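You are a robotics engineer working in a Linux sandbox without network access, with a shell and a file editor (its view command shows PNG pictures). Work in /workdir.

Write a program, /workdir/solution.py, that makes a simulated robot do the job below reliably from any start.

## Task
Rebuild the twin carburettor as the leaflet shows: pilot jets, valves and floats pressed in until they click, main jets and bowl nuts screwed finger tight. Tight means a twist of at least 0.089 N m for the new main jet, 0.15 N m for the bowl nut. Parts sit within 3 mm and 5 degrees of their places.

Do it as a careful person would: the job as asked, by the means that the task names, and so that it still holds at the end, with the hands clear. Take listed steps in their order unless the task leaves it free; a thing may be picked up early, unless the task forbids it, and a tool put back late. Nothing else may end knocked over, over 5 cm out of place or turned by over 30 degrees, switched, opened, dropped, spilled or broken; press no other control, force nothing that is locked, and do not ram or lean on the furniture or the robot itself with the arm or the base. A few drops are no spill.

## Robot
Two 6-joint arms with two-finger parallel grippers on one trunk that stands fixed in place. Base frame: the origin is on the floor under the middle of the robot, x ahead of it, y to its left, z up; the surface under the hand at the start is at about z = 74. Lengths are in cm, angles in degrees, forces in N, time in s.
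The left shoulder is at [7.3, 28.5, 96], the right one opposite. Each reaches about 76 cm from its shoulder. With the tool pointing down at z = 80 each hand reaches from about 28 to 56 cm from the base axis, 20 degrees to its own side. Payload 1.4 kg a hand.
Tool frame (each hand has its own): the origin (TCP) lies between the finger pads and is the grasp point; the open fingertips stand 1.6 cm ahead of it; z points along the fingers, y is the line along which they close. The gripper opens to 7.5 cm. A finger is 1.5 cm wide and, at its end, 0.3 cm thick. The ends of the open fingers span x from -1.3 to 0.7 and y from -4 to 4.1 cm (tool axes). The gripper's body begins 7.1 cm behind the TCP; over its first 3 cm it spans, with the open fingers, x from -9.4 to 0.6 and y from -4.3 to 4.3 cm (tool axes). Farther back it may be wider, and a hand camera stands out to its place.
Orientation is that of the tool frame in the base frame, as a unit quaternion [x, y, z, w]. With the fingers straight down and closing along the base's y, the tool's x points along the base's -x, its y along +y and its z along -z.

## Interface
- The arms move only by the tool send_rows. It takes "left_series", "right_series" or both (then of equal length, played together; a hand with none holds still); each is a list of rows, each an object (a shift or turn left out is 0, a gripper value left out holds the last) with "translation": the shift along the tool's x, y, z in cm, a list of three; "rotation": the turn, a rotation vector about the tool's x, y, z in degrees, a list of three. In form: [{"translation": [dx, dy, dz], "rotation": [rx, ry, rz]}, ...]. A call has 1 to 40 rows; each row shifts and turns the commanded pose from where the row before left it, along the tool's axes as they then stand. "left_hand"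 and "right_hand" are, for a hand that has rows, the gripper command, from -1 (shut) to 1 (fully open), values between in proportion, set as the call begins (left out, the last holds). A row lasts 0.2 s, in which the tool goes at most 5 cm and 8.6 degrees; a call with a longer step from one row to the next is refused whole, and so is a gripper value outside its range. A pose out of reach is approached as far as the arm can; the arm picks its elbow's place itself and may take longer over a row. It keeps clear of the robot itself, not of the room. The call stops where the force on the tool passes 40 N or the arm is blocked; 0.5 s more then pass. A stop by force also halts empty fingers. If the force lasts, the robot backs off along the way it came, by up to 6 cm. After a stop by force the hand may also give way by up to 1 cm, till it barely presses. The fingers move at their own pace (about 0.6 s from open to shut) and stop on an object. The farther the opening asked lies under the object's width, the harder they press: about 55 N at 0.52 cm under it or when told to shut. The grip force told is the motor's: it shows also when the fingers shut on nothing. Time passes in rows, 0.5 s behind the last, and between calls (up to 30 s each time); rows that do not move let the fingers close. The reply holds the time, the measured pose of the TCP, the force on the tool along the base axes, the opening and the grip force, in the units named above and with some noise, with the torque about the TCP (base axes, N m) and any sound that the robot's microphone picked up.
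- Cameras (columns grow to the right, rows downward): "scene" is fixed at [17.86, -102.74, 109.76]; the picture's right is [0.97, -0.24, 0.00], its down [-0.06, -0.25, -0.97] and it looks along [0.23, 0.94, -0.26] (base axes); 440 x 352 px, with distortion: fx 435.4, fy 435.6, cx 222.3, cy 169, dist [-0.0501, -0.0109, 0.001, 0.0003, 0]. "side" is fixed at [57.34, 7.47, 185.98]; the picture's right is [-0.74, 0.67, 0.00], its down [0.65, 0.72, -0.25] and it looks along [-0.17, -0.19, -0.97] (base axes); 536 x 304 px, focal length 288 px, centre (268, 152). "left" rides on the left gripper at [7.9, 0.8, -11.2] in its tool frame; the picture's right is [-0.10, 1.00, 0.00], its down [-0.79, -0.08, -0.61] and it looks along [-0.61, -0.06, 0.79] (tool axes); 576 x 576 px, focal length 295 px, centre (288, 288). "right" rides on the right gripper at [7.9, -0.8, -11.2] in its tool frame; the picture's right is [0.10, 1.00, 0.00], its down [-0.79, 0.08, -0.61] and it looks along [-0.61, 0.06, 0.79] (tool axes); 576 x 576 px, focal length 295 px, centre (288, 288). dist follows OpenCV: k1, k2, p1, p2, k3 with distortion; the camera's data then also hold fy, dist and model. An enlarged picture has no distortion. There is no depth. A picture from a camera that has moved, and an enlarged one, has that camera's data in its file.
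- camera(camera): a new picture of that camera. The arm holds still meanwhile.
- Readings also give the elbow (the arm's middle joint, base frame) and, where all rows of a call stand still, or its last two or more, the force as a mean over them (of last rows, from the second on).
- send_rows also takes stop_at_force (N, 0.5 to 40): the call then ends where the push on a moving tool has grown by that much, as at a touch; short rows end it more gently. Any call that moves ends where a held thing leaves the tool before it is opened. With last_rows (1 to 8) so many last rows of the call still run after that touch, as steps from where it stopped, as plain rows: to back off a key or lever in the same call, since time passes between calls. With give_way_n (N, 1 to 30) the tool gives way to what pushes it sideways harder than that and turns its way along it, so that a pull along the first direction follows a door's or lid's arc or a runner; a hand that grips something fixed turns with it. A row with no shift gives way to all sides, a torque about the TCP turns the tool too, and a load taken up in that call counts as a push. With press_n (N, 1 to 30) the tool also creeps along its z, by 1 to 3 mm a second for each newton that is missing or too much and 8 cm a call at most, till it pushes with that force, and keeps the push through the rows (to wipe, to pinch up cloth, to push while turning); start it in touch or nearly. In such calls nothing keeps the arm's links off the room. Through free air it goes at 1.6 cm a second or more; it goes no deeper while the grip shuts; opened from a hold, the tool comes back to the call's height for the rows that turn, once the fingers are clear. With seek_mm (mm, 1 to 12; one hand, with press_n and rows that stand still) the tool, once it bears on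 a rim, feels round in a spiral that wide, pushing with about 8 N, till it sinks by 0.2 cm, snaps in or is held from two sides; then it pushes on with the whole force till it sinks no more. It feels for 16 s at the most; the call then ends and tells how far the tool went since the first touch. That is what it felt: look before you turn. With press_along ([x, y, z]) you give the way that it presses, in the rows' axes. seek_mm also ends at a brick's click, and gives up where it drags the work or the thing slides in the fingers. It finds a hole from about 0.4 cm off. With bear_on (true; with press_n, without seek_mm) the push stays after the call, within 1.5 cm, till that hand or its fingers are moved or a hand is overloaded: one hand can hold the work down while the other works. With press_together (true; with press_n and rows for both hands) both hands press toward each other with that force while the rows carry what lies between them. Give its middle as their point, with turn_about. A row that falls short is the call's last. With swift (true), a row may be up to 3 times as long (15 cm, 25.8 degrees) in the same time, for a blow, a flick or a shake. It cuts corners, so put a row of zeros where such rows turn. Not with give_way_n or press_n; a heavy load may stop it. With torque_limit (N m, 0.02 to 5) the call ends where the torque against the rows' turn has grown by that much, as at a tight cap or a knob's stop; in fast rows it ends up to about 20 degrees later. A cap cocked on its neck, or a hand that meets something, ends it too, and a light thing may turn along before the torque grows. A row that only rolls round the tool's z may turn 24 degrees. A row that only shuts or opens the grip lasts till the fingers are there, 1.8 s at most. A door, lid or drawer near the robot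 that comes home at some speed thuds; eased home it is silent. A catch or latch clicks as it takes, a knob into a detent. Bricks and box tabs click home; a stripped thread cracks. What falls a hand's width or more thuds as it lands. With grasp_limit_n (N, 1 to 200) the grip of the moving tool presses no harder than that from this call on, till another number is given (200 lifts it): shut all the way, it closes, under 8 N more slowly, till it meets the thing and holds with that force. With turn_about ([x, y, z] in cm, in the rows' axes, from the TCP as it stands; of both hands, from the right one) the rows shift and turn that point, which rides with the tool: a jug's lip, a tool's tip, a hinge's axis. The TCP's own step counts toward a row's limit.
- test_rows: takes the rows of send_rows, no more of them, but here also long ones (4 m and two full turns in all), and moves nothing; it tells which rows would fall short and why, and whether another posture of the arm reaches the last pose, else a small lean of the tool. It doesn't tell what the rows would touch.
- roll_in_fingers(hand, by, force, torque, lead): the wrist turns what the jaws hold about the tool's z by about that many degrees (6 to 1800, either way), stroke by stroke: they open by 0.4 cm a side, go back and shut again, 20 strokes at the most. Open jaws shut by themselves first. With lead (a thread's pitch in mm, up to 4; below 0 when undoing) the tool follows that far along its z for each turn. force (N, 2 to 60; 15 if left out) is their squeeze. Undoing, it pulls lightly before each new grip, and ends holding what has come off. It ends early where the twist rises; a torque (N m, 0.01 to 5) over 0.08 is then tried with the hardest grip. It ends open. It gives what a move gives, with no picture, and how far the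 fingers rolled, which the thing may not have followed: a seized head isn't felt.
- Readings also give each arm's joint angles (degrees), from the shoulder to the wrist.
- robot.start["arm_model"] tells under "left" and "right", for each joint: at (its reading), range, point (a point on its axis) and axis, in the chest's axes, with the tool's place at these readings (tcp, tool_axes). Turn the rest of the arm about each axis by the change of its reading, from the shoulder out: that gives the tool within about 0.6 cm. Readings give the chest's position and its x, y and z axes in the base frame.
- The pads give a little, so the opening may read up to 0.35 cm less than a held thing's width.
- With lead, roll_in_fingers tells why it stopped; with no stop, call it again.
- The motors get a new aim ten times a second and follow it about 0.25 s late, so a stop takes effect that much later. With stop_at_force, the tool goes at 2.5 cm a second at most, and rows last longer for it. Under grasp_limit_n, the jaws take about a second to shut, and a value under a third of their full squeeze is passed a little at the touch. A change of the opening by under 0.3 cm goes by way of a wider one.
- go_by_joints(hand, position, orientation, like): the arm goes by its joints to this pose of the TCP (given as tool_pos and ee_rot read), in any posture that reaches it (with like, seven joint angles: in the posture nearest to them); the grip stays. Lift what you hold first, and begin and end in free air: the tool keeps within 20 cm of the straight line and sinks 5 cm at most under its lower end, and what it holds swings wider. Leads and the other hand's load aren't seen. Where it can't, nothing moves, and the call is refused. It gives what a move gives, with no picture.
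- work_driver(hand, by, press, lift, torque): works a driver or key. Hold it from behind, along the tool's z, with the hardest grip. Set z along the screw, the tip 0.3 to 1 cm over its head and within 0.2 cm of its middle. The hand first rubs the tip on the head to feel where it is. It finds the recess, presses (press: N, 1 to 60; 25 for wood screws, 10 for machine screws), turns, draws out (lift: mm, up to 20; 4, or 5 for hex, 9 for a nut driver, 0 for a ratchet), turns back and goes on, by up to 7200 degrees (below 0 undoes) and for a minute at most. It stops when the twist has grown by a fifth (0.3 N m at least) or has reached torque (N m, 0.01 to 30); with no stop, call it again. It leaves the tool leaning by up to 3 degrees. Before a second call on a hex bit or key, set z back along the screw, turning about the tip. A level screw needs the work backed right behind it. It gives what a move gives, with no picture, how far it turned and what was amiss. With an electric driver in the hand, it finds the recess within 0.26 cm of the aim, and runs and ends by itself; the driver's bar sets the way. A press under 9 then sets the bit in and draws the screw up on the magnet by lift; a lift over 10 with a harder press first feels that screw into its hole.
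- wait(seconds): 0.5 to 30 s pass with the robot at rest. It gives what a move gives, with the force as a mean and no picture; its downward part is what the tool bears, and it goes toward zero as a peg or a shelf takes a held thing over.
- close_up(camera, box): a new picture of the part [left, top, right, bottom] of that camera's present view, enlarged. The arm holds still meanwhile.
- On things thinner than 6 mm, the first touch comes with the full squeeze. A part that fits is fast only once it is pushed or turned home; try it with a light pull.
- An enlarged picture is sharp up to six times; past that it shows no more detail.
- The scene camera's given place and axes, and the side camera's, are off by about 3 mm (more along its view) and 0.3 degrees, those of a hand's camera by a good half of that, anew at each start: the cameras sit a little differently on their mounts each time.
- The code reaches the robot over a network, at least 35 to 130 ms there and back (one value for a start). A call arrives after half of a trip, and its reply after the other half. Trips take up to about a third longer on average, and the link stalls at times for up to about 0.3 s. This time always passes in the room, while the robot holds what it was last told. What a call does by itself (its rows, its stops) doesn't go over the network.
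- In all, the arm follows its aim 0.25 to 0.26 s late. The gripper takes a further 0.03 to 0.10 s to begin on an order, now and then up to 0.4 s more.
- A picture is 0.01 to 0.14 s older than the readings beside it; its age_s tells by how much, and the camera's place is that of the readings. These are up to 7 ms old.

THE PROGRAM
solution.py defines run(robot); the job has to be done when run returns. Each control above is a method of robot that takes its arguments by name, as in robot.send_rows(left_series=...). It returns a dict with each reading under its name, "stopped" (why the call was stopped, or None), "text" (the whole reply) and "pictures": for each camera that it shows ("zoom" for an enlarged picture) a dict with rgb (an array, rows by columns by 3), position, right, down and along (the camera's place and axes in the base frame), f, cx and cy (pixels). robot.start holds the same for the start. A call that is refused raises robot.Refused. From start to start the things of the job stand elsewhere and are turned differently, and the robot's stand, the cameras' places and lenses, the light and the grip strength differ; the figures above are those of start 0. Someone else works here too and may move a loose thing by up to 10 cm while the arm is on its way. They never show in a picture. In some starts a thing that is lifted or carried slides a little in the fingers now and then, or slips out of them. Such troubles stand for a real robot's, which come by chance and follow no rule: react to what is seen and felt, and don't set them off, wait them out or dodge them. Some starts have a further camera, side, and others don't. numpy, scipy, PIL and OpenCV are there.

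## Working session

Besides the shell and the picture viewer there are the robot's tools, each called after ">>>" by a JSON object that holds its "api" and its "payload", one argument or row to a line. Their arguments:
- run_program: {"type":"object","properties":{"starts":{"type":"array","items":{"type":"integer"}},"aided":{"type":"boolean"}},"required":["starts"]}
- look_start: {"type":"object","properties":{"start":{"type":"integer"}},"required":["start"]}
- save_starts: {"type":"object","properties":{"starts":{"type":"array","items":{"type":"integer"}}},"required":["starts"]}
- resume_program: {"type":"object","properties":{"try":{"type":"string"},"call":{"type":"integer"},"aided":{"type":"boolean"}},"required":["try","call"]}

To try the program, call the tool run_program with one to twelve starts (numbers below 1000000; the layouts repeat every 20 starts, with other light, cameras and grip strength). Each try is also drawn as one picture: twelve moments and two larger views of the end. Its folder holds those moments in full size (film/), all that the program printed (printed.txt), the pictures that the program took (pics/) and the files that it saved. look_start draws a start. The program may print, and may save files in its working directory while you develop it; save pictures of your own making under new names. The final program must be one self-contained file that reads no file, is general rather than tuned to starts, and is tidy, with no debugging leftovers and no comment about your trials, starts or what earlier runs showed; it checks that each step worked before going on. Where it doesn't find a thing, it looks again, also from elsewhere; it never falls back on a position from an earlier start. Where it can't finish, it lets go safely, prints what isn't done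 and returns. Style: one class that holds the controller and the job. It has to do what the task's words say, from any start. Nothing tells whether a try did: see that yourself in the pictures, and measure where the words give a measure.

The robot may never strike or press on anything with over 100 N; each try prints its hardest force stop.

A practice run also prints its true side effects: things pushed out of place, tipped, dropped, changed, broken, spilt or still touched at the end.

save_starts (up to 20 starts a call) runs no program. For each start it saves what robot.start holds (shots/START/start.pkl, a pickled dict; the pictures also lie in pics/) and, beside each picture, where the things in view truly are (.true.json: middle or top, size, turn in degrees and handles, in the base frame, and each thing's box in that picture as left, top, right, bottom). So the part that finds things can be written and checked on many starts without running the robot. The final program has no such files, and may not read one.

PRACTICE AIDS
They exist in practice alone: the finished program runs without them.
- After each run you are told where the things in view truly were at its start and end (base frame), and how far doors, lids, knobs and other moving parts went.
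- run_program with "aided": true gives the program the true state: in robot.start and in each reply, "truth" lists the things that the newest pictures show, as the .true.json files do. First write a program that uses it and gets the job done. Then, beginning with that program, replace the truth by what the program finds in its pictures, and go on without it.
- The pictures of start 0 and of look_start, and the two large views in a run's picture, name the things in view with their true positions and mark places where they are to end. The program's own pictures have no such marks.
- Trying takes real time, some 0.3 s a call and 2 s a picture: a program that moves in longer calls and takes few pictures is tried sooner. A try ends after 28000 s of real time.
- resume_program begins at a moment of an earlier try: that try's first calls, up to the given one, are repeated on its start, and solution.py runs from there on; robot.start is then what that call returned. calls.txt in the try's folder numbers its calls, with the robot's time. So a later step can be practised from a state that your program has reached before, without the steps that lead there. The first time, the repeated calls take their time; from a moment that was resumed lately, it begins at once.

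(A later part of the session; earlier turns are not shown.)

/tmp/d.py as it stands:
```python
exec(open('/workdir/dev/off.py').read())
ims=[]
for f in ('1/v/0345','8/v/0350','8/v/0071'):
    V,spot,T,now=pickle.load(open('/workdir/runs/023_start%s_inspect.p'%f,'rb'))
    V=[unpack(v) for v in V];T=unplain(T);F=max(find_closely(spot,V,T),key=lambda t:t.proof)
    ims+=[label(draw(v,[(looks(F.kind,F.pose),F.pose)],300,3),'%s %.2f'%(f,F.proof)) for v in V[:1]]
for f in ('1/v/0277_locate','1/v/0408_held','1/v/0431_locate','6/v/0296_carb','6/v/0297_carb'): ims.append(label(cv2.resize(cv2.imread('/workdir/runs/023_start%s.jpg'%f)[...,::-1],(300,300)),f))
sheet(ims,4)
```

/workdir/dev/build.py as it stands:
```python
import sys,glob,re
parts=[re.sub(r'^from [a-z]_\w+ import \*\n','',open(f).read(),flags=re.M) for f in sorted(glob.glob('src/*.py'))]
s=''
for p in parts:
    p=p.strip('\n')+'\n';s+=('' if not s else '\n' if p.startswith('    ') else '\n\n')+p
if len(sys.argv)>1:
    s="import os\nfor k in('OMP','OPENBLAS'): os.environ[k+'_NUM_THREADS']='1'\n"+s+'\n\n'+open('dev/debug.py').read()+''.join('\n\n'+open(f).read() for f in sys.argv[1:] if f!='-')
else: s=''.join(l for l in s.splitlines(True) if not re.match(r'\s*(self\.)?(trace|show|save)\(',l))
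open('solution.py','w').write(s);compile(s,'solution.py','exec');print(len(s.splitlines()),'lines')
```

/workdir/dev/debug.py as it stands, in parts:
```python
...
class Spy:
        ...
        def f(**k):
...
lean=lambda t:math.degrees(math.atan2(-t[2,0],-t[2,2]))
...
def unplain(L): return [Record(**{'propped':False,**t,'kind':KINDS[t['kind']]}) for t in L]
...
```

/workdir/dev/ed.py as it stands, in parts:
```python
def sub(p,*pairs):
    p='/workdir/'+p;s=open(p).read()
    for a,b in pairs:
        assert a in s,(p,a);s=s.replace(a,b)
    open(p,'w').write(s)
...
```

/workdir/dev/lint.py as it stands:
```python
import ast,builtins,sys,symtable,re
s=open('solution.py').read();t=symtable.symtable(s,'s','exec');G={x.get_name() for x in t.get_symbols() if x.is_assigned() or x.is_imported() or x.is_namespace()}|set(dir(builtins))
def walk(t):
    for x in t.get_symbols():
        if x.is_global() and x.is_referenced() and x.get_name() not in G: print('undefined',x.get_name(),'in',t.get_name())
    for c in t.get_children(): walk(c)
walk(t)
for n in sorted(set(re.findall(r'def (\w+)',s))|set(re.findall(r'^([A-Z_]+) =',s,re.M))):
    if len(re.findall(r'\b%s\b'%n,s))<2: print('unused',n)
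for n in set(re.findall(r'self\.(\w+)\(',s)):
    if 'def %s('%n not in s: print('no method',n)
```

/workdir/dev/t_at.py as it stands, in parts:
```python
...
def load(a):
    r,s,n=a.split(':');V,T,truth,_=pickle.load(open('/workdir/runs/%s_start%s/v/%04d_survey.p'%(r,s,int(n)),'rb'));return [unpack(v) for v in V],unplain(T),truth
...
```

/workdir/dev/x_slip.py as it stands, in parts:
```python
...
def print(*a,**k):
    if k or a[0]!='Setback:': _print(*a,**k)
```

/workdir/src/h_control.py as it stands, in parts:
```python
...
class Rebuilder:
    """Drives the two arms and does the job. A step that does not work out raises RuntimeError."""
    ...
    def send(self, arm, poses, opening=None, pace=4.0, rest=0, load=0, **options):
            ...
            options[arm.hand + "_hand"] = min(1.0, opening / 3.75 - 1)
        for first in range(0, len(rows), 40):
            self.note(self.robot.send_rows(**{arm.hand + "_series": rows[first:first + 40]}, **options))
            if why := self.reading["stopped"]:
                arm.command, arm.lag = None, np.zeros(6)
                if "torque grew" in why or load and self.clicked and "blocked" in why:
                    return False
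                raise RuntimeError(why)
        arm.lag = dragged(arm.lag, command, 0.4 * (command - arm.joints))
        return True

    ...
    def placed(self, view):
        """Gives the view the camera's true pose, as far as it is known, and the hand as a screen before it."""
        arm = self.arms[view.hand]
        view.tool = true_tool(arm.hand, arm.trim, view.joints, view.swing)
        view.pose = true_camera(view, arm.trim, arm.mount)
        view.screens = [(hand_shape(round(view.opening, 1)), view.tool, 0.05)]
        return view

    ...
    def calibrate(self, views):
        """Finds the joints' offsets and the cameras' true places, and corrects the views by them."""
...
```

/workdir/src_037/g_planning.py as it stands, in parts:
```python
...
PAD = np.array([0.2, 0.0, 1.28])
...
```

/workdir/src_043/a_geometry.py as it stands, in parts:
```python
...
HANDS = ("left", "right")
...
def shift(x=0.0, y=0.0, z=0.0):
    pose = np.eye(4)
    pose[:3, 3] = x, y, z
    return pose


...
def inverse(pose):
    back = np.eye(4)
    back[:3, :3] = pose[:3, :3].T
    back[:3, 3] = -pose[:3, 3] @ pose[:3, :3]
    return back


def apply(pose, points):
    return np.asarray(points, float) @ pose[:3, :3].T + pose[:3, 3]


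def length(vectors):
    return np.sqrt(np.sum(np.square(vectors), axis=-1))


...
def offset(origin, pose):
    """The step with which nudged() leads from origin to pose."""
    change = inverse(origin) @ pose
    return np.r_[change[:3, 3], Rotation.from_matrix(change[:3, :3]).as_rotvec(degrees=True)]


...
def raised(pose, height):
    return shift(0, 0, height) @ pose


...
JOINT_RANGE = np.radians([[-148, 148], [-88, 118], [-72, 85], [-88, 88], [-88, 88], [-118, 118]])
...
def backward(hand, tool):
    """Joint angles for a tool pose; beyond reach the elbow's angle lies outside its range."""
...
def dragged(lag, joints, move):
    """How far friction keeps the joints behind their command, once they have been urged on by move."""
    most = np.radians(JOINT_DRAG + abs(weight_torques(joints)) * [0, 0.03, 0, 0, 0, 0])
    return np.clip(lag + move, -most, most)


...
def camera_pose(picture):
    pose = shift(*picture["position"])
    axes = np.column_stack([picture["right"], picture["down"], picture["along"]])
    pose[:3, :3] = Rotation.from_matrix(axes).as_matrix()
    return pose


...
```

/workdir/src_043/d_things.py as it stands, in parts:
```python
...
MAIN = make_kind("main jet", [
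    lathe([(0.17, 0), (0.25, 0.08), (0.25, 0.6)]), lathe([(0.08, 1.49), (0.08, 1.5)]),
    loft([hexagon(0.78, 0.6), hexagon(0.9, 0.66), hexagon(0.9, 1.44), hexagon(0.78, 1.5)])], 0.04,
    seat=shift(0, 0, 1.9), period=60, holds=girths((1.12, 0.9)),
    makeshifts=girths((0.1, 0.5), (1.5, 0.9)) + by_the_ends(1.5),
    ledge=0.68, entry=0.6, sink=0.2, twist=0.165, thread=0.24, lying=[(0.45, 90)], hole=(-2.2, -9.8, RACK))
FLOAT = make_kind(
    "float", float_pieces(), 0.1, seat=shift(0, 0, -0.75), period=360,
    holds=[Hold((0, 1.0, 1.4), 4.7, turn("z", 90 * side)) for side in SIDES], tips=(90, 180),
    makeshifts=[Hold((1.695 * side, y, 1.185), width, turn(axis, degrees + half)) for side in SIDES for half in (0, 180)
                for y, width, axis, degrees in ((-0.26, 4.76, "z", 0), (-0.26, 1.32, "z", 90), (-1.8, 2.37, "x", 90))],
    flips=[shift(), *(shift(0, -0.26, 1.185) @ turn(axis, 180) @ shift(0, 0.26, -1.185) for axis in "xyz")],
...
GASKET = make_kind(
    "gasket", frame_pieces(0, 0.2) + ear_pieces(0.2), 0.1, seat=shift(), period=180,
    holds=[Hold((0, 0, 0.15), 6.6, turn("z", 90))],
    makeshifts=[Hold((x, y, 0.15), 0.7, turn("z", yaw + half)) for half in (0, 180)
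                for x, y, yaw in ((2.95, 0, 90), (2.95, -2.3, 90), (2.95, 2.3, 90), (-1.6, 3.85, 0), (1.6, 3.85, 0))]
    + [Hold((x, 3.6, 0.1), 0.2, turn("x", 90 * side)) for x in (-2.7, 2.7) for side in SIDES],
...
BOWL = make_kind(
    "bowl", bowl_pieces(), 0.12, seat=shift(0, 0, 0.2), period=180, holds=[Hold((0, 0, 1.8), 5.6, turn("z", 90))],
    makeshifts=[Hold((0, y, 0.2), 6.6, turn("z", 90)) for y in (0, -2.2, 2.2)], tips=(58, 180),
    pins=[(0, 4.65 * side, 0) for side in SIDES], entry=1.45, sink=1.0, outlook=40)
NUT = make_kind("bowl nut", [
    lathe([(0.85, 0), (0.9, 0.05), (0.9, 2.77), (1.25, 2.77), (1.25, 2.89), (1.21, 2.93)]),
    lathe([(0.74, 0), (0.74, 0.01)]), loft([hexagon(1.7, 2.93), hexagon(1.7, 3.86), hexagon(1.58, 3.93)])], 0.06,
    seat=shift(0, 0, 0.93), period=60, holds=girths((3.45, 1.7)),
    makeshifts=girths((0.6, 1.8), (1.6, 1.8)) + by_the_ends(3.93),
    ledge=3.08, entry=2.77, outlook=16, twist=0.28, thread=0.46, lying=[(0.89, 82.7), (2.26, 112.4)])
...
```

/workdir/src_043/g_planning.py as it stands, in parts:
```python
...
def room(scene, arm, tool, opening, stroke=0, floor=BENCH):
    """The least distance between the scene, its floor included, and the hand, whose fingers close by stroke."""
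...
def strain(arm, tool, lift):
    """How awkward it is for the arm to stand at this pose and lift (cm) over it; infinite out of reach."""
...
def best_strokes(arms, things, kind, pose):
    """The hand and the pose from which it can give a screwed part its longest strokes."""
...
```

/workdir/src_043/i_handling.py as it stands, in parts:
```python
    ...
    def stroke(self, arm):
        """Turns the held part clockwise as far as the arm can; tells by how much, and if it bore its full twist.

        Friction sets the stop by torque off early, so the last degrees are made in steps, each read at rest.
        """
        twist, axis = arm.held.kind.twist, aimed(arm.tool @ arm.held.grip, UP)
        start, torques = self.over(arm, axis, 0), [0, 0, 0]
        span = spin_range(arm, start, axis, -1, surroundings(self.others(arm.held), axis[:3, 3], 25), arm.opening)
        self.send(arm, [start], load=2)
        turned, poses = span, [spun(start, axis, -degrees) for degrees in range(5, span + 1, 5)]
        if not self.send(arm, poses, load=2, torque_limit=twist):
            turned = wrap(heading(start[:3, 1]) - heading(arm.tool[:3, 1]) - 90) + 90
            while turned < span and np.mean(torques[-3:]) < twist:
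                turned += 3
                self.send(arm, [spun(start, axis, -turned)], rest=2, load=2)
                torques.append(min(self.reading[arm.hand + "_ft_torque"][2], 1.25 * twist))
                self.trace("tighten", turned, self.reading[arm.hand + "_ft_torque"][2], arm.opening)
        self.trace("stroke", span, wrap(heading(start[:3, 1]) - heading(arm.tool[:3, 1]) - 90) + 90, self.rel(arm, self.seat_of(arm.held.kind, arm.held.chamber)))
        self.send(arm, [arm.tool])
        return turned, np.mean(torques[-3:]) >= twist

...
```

```bash
cd /workdir; grep -n "^def route" -A42 src/g_planning.py | cut -d- -f2-; sed -n 120,200p src/a_geometry.py; cat > /tmp/c.py <<'E'
exec(open('/workdir/dev/off.py').read())
import json
for s in range(200,220):
    st=pickle.load(open(f'shots/{s}/start.pkl','rb'));d=sorted(glob.glob(f'runs/04[23]_start{s}'))[0];h='right'
    T=shift(*st[h+'_tool_pos']);T[:3,:3]=Rotation.from_quat(st[h+'_ee_rot']).as_matrix();M=inverse(T)@camera_pose(st['pictures'][h])
    L=sorted((int(f.split('/')[-1].split('_')[0]),camera_pose(json.load(open(f)))@inverse(M)) for f in glob.glob(d+'/pics/*_zoom.json'))
    E=[(a,length((apply(A,PAD)-apply(B,PAD))[:2]),lean(A)) for (a,A),(b,B) in zip(L,L[1:]) if 1<b-a<10 and length(offset(A,B)[3:])<12 and apply(A,PAD)[2]<93 and .5<(apply(A,PAD)-apply(B,PAD))[2]<2 and A[2,3]>85]
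    print(s,len(E),'median %.2f'%np.median([e[1] for e in E] or [0]),['%d:%.1f/%.0f'%e for e in E if e[1]>.9])
E
python /tmp/c.py
```

```text
314:def route(arm, goal, things, opening):
    """Tool poses that lead to the goal, as low as the things on the way allow."""
    start = arm.tool
    scene = surroundings(things, (start[:3, 3] + goal[:3, 3]) / 2, length(start[:3, 3] - goal[:3, 3]) / 2 + 25)
    best = -math.inf, None
    for height in (0, 84, 89, 93, 97, 101, 105):
        knots = [within_reach(arm.hand, raised(end, height - end[2, 3])) for end in (start, goal) if end[2, 3] < height]
        knots = [backward(arm.hand, start), *knots, backward(arm.hand, goal)]
        poses = [forward(arm.hand, joints) for a, b in zip(knots, knots[1:])
                 for joints in np.linspace(a, b, 2 + int(np.max(np.degrees(abs(b - a)) / [4, 5, 5, 7, 7, 8])))[1:]]
        worst = 0.0
        for pose in poses[:-1]:
            gap = room(scene, arm, pose, opening)
            if arm.held:
                load = apply(pose @ arm.held.grip, arm.held.kind.cloud[::3])
                gap = min(gap, clearance(scene, np.eye(4), load), load[:, 2].min() - BENCH)
            worst = min(worst, gap - min(1.4, *(0.3 * length(pose[:3, 3] - end[:3, 3]) for end in (start, goal))))
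            if worst <= best[0]:
                break
        else:
            best = worst, poses
        if worst == 0:
            break
    return best[1]


def spin_range(arm, tool, about, way, scene, opening):
    """How far (degrees) the tool can be spun that way round."""
    least = min(0.0, room(scene, arm, tool, opening) - 0.1)
    for degrees in range(5, 200, 5):
        pose = spun(tool, about, way * degrees)
        if strain(arm, pose, 0.5) > 2.2 or degrees % 15 == 0 and room(scene, arm, pose, opening) < least:
            return degrees - 5
    return degrees


def best_strokes(arms, things, kind, pose):
    """The hand and the pose from which it can give a screwed part its longest strokes."""
    scene, best = surroundings(things, pose[:3, 3], 25), Record(worth=-math.inf, hand=None)
    for arm, pitch in itertools.product(arms, range(0, 55, 5)):
        outward = heading(pose[:3, 3] - ARM_BASE[arm.hand]) - heading(pose[:3, 0])
        tool = pose @ hold_pose(kind, kind.holds[0], outward, pitch)
        if strain(arm, tool, 2) < 2.2 and room(scene, arm, tool, kind.holds[0].width + 1.4) > -0.05:
def joint_frames(hand, joints):
    pose, frames = shift(*ARM_BASE[hand]), []
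    for (link, axis), value in zip(LINKS, np.degrees(joints)):
        step = turn(axis, value)
        step[:3, 3] = link
        pose = pose @ step
        frames.append(pose)
    return frames


def forward(hand, joints):
    return joint_frames(hand, joints)[-1] @ FLANGE


def backward(hand, tool):
    """Joint angles for a tool pose; beyond reach the elbow's angle lies outside its range."""
    wrist = tool @ inverse(FLANGE)
    x, y, z = wrist[:3, 3] - ARM_BASE[hand]
    swing = math.atan2(y, x)
    axes = turn("z", -math.degrees(swing)) @ wrist
    slope = math.atan2(-axes[2, 0], axes[0, 0])
    out, up = math.hypot(x, y) - 2 - 7.4 * math.cos(slope), z + 7.4 * math.sin(slope)
    upper, lower = 26.4, math.hypot(24.5, 6)
    bend = math.acos(min(1.0, max(-1.0, (out ** 2 + up ** 2 - upper ** 2 - lower ** 2) / (2 * upper * lower))))
    shoulder = math.atan2(out, up) - math.atan2(lower * math.sin(bend), upper + lower * math.cos(bend))
    elbow = bend - math.atan2(24.5, 6)
    return np.array([swing, shoulder, elbow, slope - shoulder - elbow, math.asin(min(1.0, max(-1.0, axes[1, 0]))),
                     math.atan2(-axes[1, 2], axes[1, 1])])


def joint_margin(joints):
    return math.degrees(min((joints - JOINT_RANGE[:, 0]).min(), (JOINT_RANGE[:, 1] - joints).min()))


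def load_torques(hand, joints, point, force):
    """The joint torques (N m) with which the hand exerts this force (N) at the point."""
    return np.array([frame[:3, "xyz".index(axis)] @ np.cross(point - frame[:3, 3], force) / 100
                     for frame, (_, axis) in zip(joint_frames(hand, joints), LINKS)])


def weight_torques(joints):
    """Torques (N m) of the arm's own weight about the shoulder, the elbow and the first two wrist joints."""
    shoulder, forearm, slope = np.cumsum(joints[1:4])
    wrist = (1.05 + 0.69 * math.cos(joints[4])) * math.cos(slope)
    elbow = wrist + 4.95 * math.cos(forearm) + 1.21 * math.sin(forearm)
    return np.array([0, elbow + 8.5 * math.sin(shoulder), elbow, wrist,
                     -0.69 * math.sin(joints[4]) * math.sin(slope), 0])


def joint_errors(trim, joints, swing):
    """True minus read joint angles: each joint's offset and sag, and its play taken up by weight or the last swing."""
    torques = weight_torques(joints)
    return np.radians(trim[:6] + JOINT_SAG * torques + JOINT_PLAY * np.r_[swing, np.tanh(torques[1:] / 0.15)])


def dragged(lag, joints, move):
    """How far friction keeps the joints behind their command, once they have been urged on by move."""
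    most = np.radians(JOINT_DRAG + abs(weight_torques(joints)) * [0, 0.03, 0, 0, 0, 0])
    return np.clip(lag + move, -most, most)


def stand_error(hand, trim):
    return nudged(shift(*ARM_BASE[hand]), trim[6:12]) @ shift(*-ARM_BASE[hand])


def true_tool(hand, trim, joints, swing):
    return stand_error(hand, trim) @ forward(hand, joints + joint_errors(trim, joints, swing))


def read_joints(hand, trim, tool, swing=0.0):
    """The joint readings at which the tool truly has this pose."""
    joints = backward(hand, inverse(stand_error(hand, trim)) @ tool)
    return joints - joint_errors(trim, joints - np.radians(trim[:6]), swing)


def pointing(yaw, pitch):
    """Fingers down with the camera behind them, then raised forward by pitch and turned by yaw."""
    return turn("z", yaw) @ turn("y", 180 - pitch)


# ---------------------------------------------------------------- pictures
200 30 median 0.19 []
201 35 median 0.30 []
202 36 median 0.30 []
203 43 median 0.23 []
204 30 median 0.21 []
205 34 median 0.20 []
206 43 median 0.29 []
207 31 median 0.29 []
208 31 median 0.20 []
209 34 median 0.20 []
210 33 median 0.30 []
211 30 median 0.23 []
212 31 median 0.17 []
213 32 median 0.28 []
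214 41 median 0.22 []
215 36 median 0.27 ['396:1.1/11']
216 28 median 0.15 []
217 44 median 0.30 ['663:1.0/38', '741:1.0/38', '1261:2.6/11', '1275:3.2/11', '1289:1.7/11', '1311:5.9/10']
218 3 median 0.23 []
219 33 median 0.22 []
```

```bash
cd /workdir; sed -n 1,33p src/g_planning.py; cat > /tmp/c.py <<'E'
exec(open('/workdir/dev/off.py').read())
import json
from PIL import Image
st=pickle.load(open('shots/217/start.pkl','rb'));d='runs/043_start217'
class R: start=st
s=Rebuilder(R);h='right';arm=s.arms[h]
def view(f,h):
    j=json.load(open(f[:-3]+'json'));a=s.arms[h]
    return s.placed(Record(hand=h,rgb=np.asarray(Image.open(f).convert('RGB')),f=j['f'],cache={},swing=0,centre=np.array([j['cx'],j['cy']])-.5,opening=7.5,joints=backward(h,camera_pose(j)@inverse(a.given_mount))))
F=sorted(glob.glob(d+'/pics/*_zoom.png'),key=lambda f:int(f.split('/')[-1].split('_')[0]))[:32]
s.calibrate([view(f,HANDS[i//16]) for i,f in enumerate(F)])
for a in s.arms.values(): print(a.trim)
pickle.dump({h:vars(a) for h,a in s.arms.items()},open('/tmp/arms217.p','wb'))
for n in (649,651,663,665,741,744,788,790,1242,1246,1261,1264,1275,1277,1289,1296,1311,1318,1377,1379,1389,1391):
    v=view(f'{d}/pics/{n}_zoom.png',h);print(n,apply(v.tool,PAD),'lean %.0f roll %.1f'%(lean(v.tool),np.degrees(v.tool[2,1])),np.degrees(v.joints).round(1),np.degrees(backward(h,v.tool)).round(1))
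E
python /tmp/c.py
```

```text
from f_finding import *


# ---------------------------------------------------------------- planning

def room(scene, arm, tool, opening, stroke=0, floor=BENCH):
    """The least distance between the scene, its floor included, and the hand, whose fingers close by stroke."""
    least, wrist = math.inf, joint_frames(arm.hand, backward(arm.hand, tool))[3] @ shift(*LINKS[4][0])
    hand = hand_shape(round(opening, 1), round(stroke, 2))
    for shape, cloud, pose in ((hand, hand.cloud, tool), (WRIST.shape, WRIST.cloud, wrist)):
        points = apply(pose, cloud)
        lowest = points[:, 2].min()
        least = min(least, lowest - floor, clearance(scene, np.eye(4), points),
                    clearance(shape, pose, scene.cloud[scene.cloud[:, 2] > lowest - 1.5], 1.5))
    return least


def cramp(arm, tool, opening):
    """How near (cm) the hand is to being kept off the robot's stand; the robot judges that by its raw readings."""
    read = forward(arm.hand, read_joints(arm.hand, arm.trim, tool))
    return 1.5 - room(surroundings([OWN_STAND], read[:3, 3], 25), arm, read, opening, floor=0)


def within_reach(hand, tool):
    """The joint angles for this pose, held a little inside their ranges."""
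    return np.clip(backward(hand, tool), JOINT_RANGE[:, 0] + 0.1, JOINT_RANGE[:, 1] - 0.1)


def marks_of(arm):
    """The points (tool axes) by which the hand is aimed: the pins of the part that it holds, or else the pads."""
    return apply(arm.held.grip, arm.held.kind.pins) if arm.held else PAD[None]


[-2.07  0.8  -0.77 -0.79  0.6   3.19 -0.17  0.08  0.03 -0.25 -1.05 -0.    0.    0.01 -0.26]
[-2.35 -0.54 -1.2   6.    0.91  0.07  0.17 -0.08 -0.63 -0.2  -0.06 -0.    0.06 -0.13 -0.03]
649 [50.76 -2.01 89.66] lean 34 roll 0.4 [ 28.5  47.5 -35.1  52.4  28.5 -53.1] [ 26.1  47.9 -34.9  57.5  29.  -53.2]
651 [51.   -2.69 88.7 ] lean 35 roll -0.5 [ 27.6  45.5 -29.   47.2  28.9 -53.3] [ 25.2  46.  -29.   52.4  29.4 -53.5]
663 [50.87 -1.69 89.9 ] lean 35 roll 0.1 [ 28.6  48.  -36.3  53.   29.1 -53.8] [ 26.2  48.4 -36.1  58.1  29.6 -54. ]
665 [51.07 -2.61 88.63] lean 35 roll -0.1 [ 27.6  47.2 -32.   49.8  29.3 -54.8] [ 25.2  47.7 -31.9  55.   29.8 -54.9]
741 [50.86 -1.84 89.99] lean 36 roll -0.2 [ 28.6  45.6 -31.8  48.9  28.4 -50.7] [ 26.1  46.  -31.7  54.   28.9 -50.8]
744 [51.01 -2.74 88.52] lean 35 roll -0.1 [ 27.6  46.5 -30.5  48.7  29.1 -54.3] [ 25.1  47.  -30.5  53.9  29.6 -54.4]
788 [51.96 -1.5  92.53] lean 38 roll -1.9 [ 30.6  37.3 -21.2  34.3  17.  -27.2] [ 28.2  37.6 -21.   39.3  17.7 -27.3]
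790 [51.09 -2.31 90.01] lean 35 roll -0.2 [ 30.3  38.1 -18.2  33.8  17.2 -27.4] [ 27.8  38.6 -18.1  38.9  17.8 -27.6]
1242 [44.76 -1.34 92.85] lean 20 roll -0.3 [ 38.5  40.2 -32.1  57.5   4.6 -16. ] [ 36.   40.3 -31.4  62.3   5.3 -16.1]
1246 [44.93 -1.77 92.71] lean 21 roll 0.9 [ 37.4  39.  -29.6  55.6   6.3 -16.2] [ 34.9  39.1 -29.   60.5   6.9 -16.3]
1261 [46.87 -0.15 91.1 ] lean 11 roll -5.6 [ 40.1  54.5 -54.2  77.7   9.7 -85.4] [ 37.6  54.2 -52.8  82.1  10.3 -85.5]
1264 [44.65 -1.56 89.99] lean 10 roll -0.0 [ 40.5  52.9 -48.9  79.4   9.4 -84.2] [ 38.   52.8 -47.9  84.1   9.9 -84.3]
1275 [42.18 -3.68 91.41] lean 10 roll 1.1 [ 40.1  43.  -34.5  75.1   9.9 -79.5] [ 37.6  43.1 -33.8  79.9  10.5 -79.6]
1277 [44.73 -1.75 90.06] lean 10 roll -0.0 [ 40.2  52.8 -48.8  78.5   9.3 -78.4] [ 37.7  52.7 -47.9  83.1   9.9 -78.5]
1289 [46.64 -0.32 91.12] lean 11 roll -5.0 [ 40.1  54.4 -54.1  77.9   9.8 -83.1] [ 37.6  54.1 -52.6  82.3  10.4 -83.2]
1296 [45.33 -1.41 89.76] lean 10 roll -0.9 [ 40.2  54.  -50.4  78.9   9.3 -83.4] [ 37.7  53.9 -49.3  83.5   9.9 -83.5]
1311 [42.34 -3.92 91.86] lean 10 roll -0.2 [ 39.9  41.3 -32.6  74.6   9.6 -84.7] [ 37.4  41.4 -32.   79.4  10.2 -84.8]
1318 [46.83 -0.11 90.12] lean 11 roll -5.4 [ 40.1  53.8 -50.6  75.   10.  -85.4] [ 37.6  53.7 -49.6  79.7  10.6 -85.5]
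1377 [46.65 -0.88 91.2 ] lean 20 roll -0.1 [ 37.   45.6 -37.7  58.6   9.3 -28.2] [ 34.5  45.8 -37.1  63.4   9.9 -28.3]
1379 [46.45 -1.08 89.87] lean 20 roll 0.1 [ 37.2  45.  -33.6  55.2   7.5 -23.4] [ 34.7  45.2 -33.1  60.1   8.2 -23.5]
1389 [46.38 -1.02 91.45] lean 20 roll 0.0 [ 36.5  49.  -44.7  67.1  15.  -49.4] [ 34.   49.  -43.8  71.9  15.6 -49.5]
1391 [46.53 -0.91 90.12] lean 20 roll -0.1 [ 36.7  49.1 -41.9  64.2  14.4 -48.6] [ 34.2  49.3 -41.2  69.   15.  -48.7]
```

```bash
cd /workdir; cat > /tmp/c.py <<'E'
exec(open('/workdir/dev/off.py').read())
for d in sorted(glob.glob('runs/04[12]_start*')+glob.glob('runs/03[6-9]_start*')):
    S=sorted(glob.glob(d+'/state_*.p'))
    if not S: continue
    A=pickle.load(open(S[0],'rb'))['arms'];J={h:[] for h in HANDS}
    for f in glob.glob(d+'/v/*_locate.p')+glob.glob(d+'/v/*_held.p'):
        v=pickle.load(open(f,'rb'))[0];J[v['hand']].append(np.degrees(v['joints']))
    for h in HANDS:
        L=sorted(J[h],key=lambda j:-j[3])[:3]
        if L and L[0][3]+A[h]['trim'][3]>78: print(d[5:],h[0],'trim4 %.1f'%A[h]['trim'][3],*[j[2:].round().astype(int) for j in L])
E
python /tmp/c.py; cat /tmp/m1.txt | sed -E 's/.*perturbed//' | tr '\n' ';'
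```

```text
037_start63 r trim4 0.2 [-50  81 -10  42] [-59  80   7 -37] [-58  80   7 -38]
037_start64 r trim4 1.4 [-15  81  25  57] [-14  79  26  56] [ -1  65   0 -56]
037_start65 r trim4 -3.2 [-56  86  15 -67] [-56  86  15 -62] [-56  86  15 -63]
037_start67 l trim4 1.1 [-43  79   4 -61] [-43  79   3 -57] [-42  79   4 -62]
037_start67 r trim4 1.5 [-48  80   1 -31] [-39  80   4 -76] [-36  80   4 -91]
038_start63 r trim4 0.0 [-57  80   8 -39] [-57  80  22 108] [-56  80   8 -43]
038_start64 r trim4 1.3 [-26  82   0   4] [-11  78  26  61] [-10  77  26  61]
038_start85 r trim4 -3.4 [-39  87  11 -99] [-37  85  11 -90] [-37  83  12 -82]
038_start87 l trim4 0.9 [-43  79   4 -62] [-42  79   4 -63] [-42  79   4 -62]
038_start87 r trim4 1.3 [-51  81   0 -28] [-43  80   3 -62] [-42  79   2 -62]
038_start92 r trim4 -2.4 [-20  81   7  41] [-16  78   7  51] [-28  77   1  67]
038_start93 l trim4 3.0 [-50  84   0  -5] [-39  79   1 -44] [-33  75   1 -59]
039_start101 r trim4 4.1 [-51  82  11 -45] [-50  82  11 -44] [-49  82 -10  44]
039_start107 l trim4 0.9 [-46  77 -12  45] [-44  72   0  -4] [-23  71 -41 -79]
039_start107 r trim4 1.4 [-43  81 -14  55] [-36  81  14 -80] [-36  80 -16  70]
039_start110 l trim4 4.1 [-40  79  28 -84] [-39  78  28 -84] [-39  78 -32  82]
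039_start113 l trim4 2.0 [-33  80 -14  70] [-32  80 -14  71] [-32  79  15 -80]
039_start113 r trim4 0.7 [-32  81  17 -76] [-32  81  17 -76] [-31  81  17 -76]
039_start118 l trim4 4.1 [-31  78   0   0] [-30  75   0   0] [-39  64  15 -49]
039_start118 r trim4 1.3 [-38  83  15 -58] [-37  82  15 -58] [-36  81 -12  61]
041_start120 l trim4 -0.9 [-41  81 -29 110] [-41  78 -30 112] [8 3 7 3]
041_start120 r trim4 -2.5 [-42  82  14 -45] [-42  82  -7  44] [-54  82   9 -32]
041_start121 l trim4 1.6 [-35  85  10  17] [-38  84  10  17] [-44  77  28 -65]
041_start121 r trim4 4.3 [-48  80  11 -45] [-47  79 -11  44] [-45  79  11 -45]
041_start122 r trim4 0.7 [-55  85   8 -83] [-51  83   9 -83] [-53  82   8 -71]
041_start123 r trim4 -0.2 [-45  80  29 -68] [-45  79  29 -67] [-44  79  29 -68]
041_start127 r trim4 1.7 [-44  82 -14  55] [-44  82 -14  55] [-43  81  12 -65]
041_start129 l trim4 -4.6 [-43  83  27 -62] [-42  83 -28  67] [-41  81  27 -62]
041_start131 r trim4 -3.9 [-45  84 -13  61] [-44  84 -13  61] [-24  82 -15  76]
041_start138 r trim4 0.9 [-35  83 -13  77] [-33  78  15 -58] [-32  76   2 -54]
042_start200 l trim4 -1.0 [-41  81 -29 111] [-43  80 -30 112] [-54  65  21 -52]
042_start200 r trim4 -2.2 [-51  88  14 -87] [-50  87  13 -88] [-58  87  11 -55]
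042_start201 l trim4 2.1 [-56  87  10 -87] [-56  86  10 -86] [-55  86  10 -86]
042_start201 r trim4 4.0 [-44  80   6 -63] [-43  80   6 -64] [-44  80   6 -63]
042_start202 r trim4 0.8 [-56  87   8 -84] [-54  85   8 -85] [-53  85   8 -86]
042_start203 r trim4 0.0 [-42  82   1 106] [-58  81   8 -39] [-53  81  10 -62]
042_start204 l trim4 -1.0 [-28  79  -3 -14] [-24  77  -4 -30] [-16  74  -2 -59]
042_start204 r trim4 1.7 [-26  82   0   4] [-9 76 26 62] [-9 76 28 61]
042_start205 r trim4 -3.0 [-55  85  15 -63] [-54  83  14 -58] [-54  83  14 -59]
042_start206 r trim4 -1.0 [-59  82  23 -66] [-49  79 -19  67] [-57  79 -17  56]
042_start207 l trim4 1.0 [-42  79   4 -62] [-42  79   4 -61] [-42  79   4 -62]
042_start207 r trim4 1.1 [-45  81   3 -62] [-49  81   1 -29] [-41  80   4 -76]
042_start208 r trim4 0.7 [-45  84   7 -86] [-43  83 -13  89] [-46  81   7 -68]
042_start209 l trim4 -4.4 [-55  84   4 -31] [-51  84  12 -52] [-53  83 -12  51]
 [0. 0.] t 1.9; [0. 0.] t 1.9; [0. 0.] t 2.0; [0.   0.01] t 1.8; [0. 0.] t 1.8; [0. 0.] t 1.6; [0.01 0.  ] t 2.3; [0. 0.] t 2.0; [0. 0.] t 2.0; [0.01 0.  ] t 2.6; [0. 0.] t 1.8; [0. 0.] t 1.9; [0.01 0.01] t 1.5; [0. 0.] t 1.3; [0.01 0.  ] t 1.2; [0.   0.01] t 1.2; [0. 0.] t 1.4; [0.   0.01] t 1.3; [0. 0.] t 1.3; [0.01 0.  ] t 1.3; [0. 0.] t 1.4; [0.   0.01] t 1.4; [0.01 0.01] t 1.4; [0.01 0.  ] t 1.5; [0.01 0.  ] t 1.4; [0.   0.01] t 1.4; [0.01 0.  ] t 1.5; [0. 0.] t 1.4; [0. 0.] t 1.4; [0. 0.] t 1.2; [0. 0.] t 1.2; [0.01 0.  ] t 1.4;
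```

```bash
cd /workdir; cat > /tmp/e.py <<'E'
exec(open('/workdir/dev/ed.py').read())
sub('src/h_control.py',('''        arm.lag = dragged(arm.lag, command, 0.4 * (command - arm.joints))
''','''        anchored = load and arm.held and arm.held.chamber is not None
        if not anchored:
            arm.lag = dragged(arm.lag, command, 0.4 * (command - arm.joints))
'''))
sub('src/i_handling.py',('''            while turned < span and np.mean(torques[-3:]) < twist:
''','''            span = min(span, turned + 38)
            while turned < span and np.mean(torques[-3:]) < twist:
'''))
sub('src/g_planning.py',('''        if strain(arm, pose, 0.5) > 2.2 or degrees % 15 == 0 and room(scene, arm, pose, opening) < least:
''','''        awkward = strain(arm, pose, 0.5) > 2.2 or backward(arm.hand, raised(pose, 1.6))[3] > JOINT_RANGE[3, 1] - 0.05
        if awkward or degrees % 15 == 0 and room(scene, arm, pose, opening) < least:
'''))
E
cat > /tmp/s.py <<'E'
exec(open('/workdir/dev/off.py').read())
A217=pickle.load(open('/tmp/arms217.p','rb'))
for d in sorted(glob.glob('runs/042_start20[1-9]'))[int(sys.argv[1])::2]:
    D=pickle.load(open(sorted(glob.glob(d+'/state_*.p'))[-1],'rb'));T=unplain(D['things']);out=[]
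    for A in (D['arms'],A217):
        arms=[Record(**a) for a in A.values()]
        for k in (MAIN,NUT):
            for p in [t for t in T if t.kind is k and t.chamber is not None]:
                b=best_strokes(arms,[t for t in T if t is not p and (k is NUT or t.kind not in(FLOAT,GASKET,BOWL,NUT))],k,p.pose);out.append('%s%d/%d'%(b.hand[0],b.pitch,b.span) if b.hand else 'NONE')
    print(d[-3:],*out,flush=True)
E
(python /tmp/s.py 0 & python /tmp/s.py 1; wait) | sort; python /tmp/e.py; echo; (python /tmp/s.py 0 & python /tmp/s.py 1; wait) | sort
```

```text
201 r5/230 l10/185 l15/155 r5/230 r5/230 l10/165 l15/145 r5/230
202 r10/190 r0/235 r15/165 r0/235 r10/230 r0/240 r10/135 r0/240
203 r10/170 r40/130 r45/130 r15/150 r10/230 r40/130 r45/130 r15/160
204 r0/235 l0/235 l0/235 r0/235 r0/240 l0/235 l0/235 r0/240
205 r15/150 r5/230 r15/130 r10/220 r10/220 r5/230 r15/150 r5/230
206 r45/130 r25/140 r50/130 r25/130 r45/130 r25/140 r50/130 r25/130
207 l5/230 r0/235 r5/230 r0/235 l5/230 r0/240 r5/230 r0/240
208 r0/235 r5/230 r0/235 r10/225 r0/240 r5/230 r0/235 r10/230
209 l0/235 l10/135 l0/235 l15/135 l0/235 l10/180 l0/235 l15/155

201 r5/230 l10/145 l15/145 r5/230 r5/230 l10/145 l15/145 r5/230
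202 r10/165 r0/235 r15/145 r0/235 r10/165 r0/240 r15/145 r0/240
203 r10/140 r40/130 r45/130 r15/140 r10/140 r40/130 r45/130 r15/140
204 r0/235 l0/235 l0/235 r0/235 r0/240 l0/235 l0/235 r0/240
205 r15/150 r5/230 r15/130 r10/220 r10/130 r5/230 r15/140 r5/230
206 r45/130 r25/140 r50/130 r25/130 r45/130 r25/140 r50/130 r25/130
207 l5/230 r0/235 r5/230 r0/235 l5/230 r0/240 r5/230 r0/240
208 r0/235 r5/230 r0/235 r10/195 r0/240 r5/230 r0/235 r10/195
209 l0/235 l10/135 l0/235 l15/135 l0/235 l10/165 l0/235 l15/150
```

```bash
cd /workdir; python dev/build.py; python dev/lint.py; awk 'length>120' solution.py | wc -l; diff final_043.py solution.py; cp solution.py /tmp/final_045.py; (timeout 230 python dev/smoke.py 2 2>&1 | tail -4); python dev/build.py; cmp solution.py /tmp/final_045.py; cp solution.py final_045.py; rm -rf src_045; cp -r src src_045; ls STOP 2>&1; pgrep -a python
```

```text
2420 lines
unused __init__
0
1654c1654,1655
<         if strain(arm, pose, 0.5) > 2.2 or degrees % 15 == 0 and room(scene, arm, pose, opening) < least:
---
>         awkward = strain(arm, pose, 0.5) > 2.2 or backward(arm.hand, raised(pose, 1.6))[3] > JOINT_RANGE[3, 1] - 0.05
>         if awkward or degrees % 15 == 0 and room(scene, arm, pose, opening) < least:
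1751c1752,1754
<         arm.lag = dragged(arm.lag, command, 0.4 * (command - arm.joints))
---
>         anchored = load and arm.held and arm.held.chamber is not None
>         if not anchored:
>             arm.lag = dragged(arm.lag, command, 0.4 * (command - arm.joints))
1788a1792
>         reaches = (0.5, 0.4, 0.3, 0.2, 0.1, 0.05)
1795,1796c1799,1801
<                 found = fit(tips, np.eye(4), pair, [0.2] * 3 + [0] * 3, (0.5, 0.4, 0.3, 0.2, 0.1, 0.05))
<                 shifts.append(found.pose[:3, 3])
---
>                 found = [fit(tips, shift(*arm.mount[:3, :3] @ guess), pair, [0.2] * 3 + [0] * 3, reaches)
>                          for guess in itertools.product((0, -0.3, 0.3), (0, -0.3, 0.3), (0, -0.6, 0.6))]
>                 shifts.append(max(found, key=lambda one: one.share).pose[:3, 3])
2252a2258
>             span = min(span, turned + 38)
FOUND [] []
emulsion [r 10/1.50>10/0.10 c4]; emulsion [l 20/1.50>20/0.05 c6]; pilot je [r 10/1.48>10/0.25 c3]; pilot je [r 20/1.47>20/0.22 c4]; float va [r 5/1.10>5/0.11 c7]; float va [l 23/0.55>23/0.06 c8]; main jet [r 10/0.13>10/0.12 c6]; main jet [l 20/0.13>20/0.07 c7]; float [r 9/1.01>10/0.23 c5]; float [r -10/0.99>-10/0.23 c10]; gasket [r 10/0.71>10/-0.03 c8]; gasket [l 20/0.66>20/-0.03 c9]; bowl [r 10/1.32>10/0.41 c4]; bowl [l 20/0.91>20/0.37 c6]; bowl nut [r 10/1.24>10/0.28 c4]; bowl nut [l 20/1.14>20/0.26 c5]; The carburettor is rebuilt.
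2 412 calls 156.943341336
2420 lines
ls: cannot access 'STOP': No such file or directory
```

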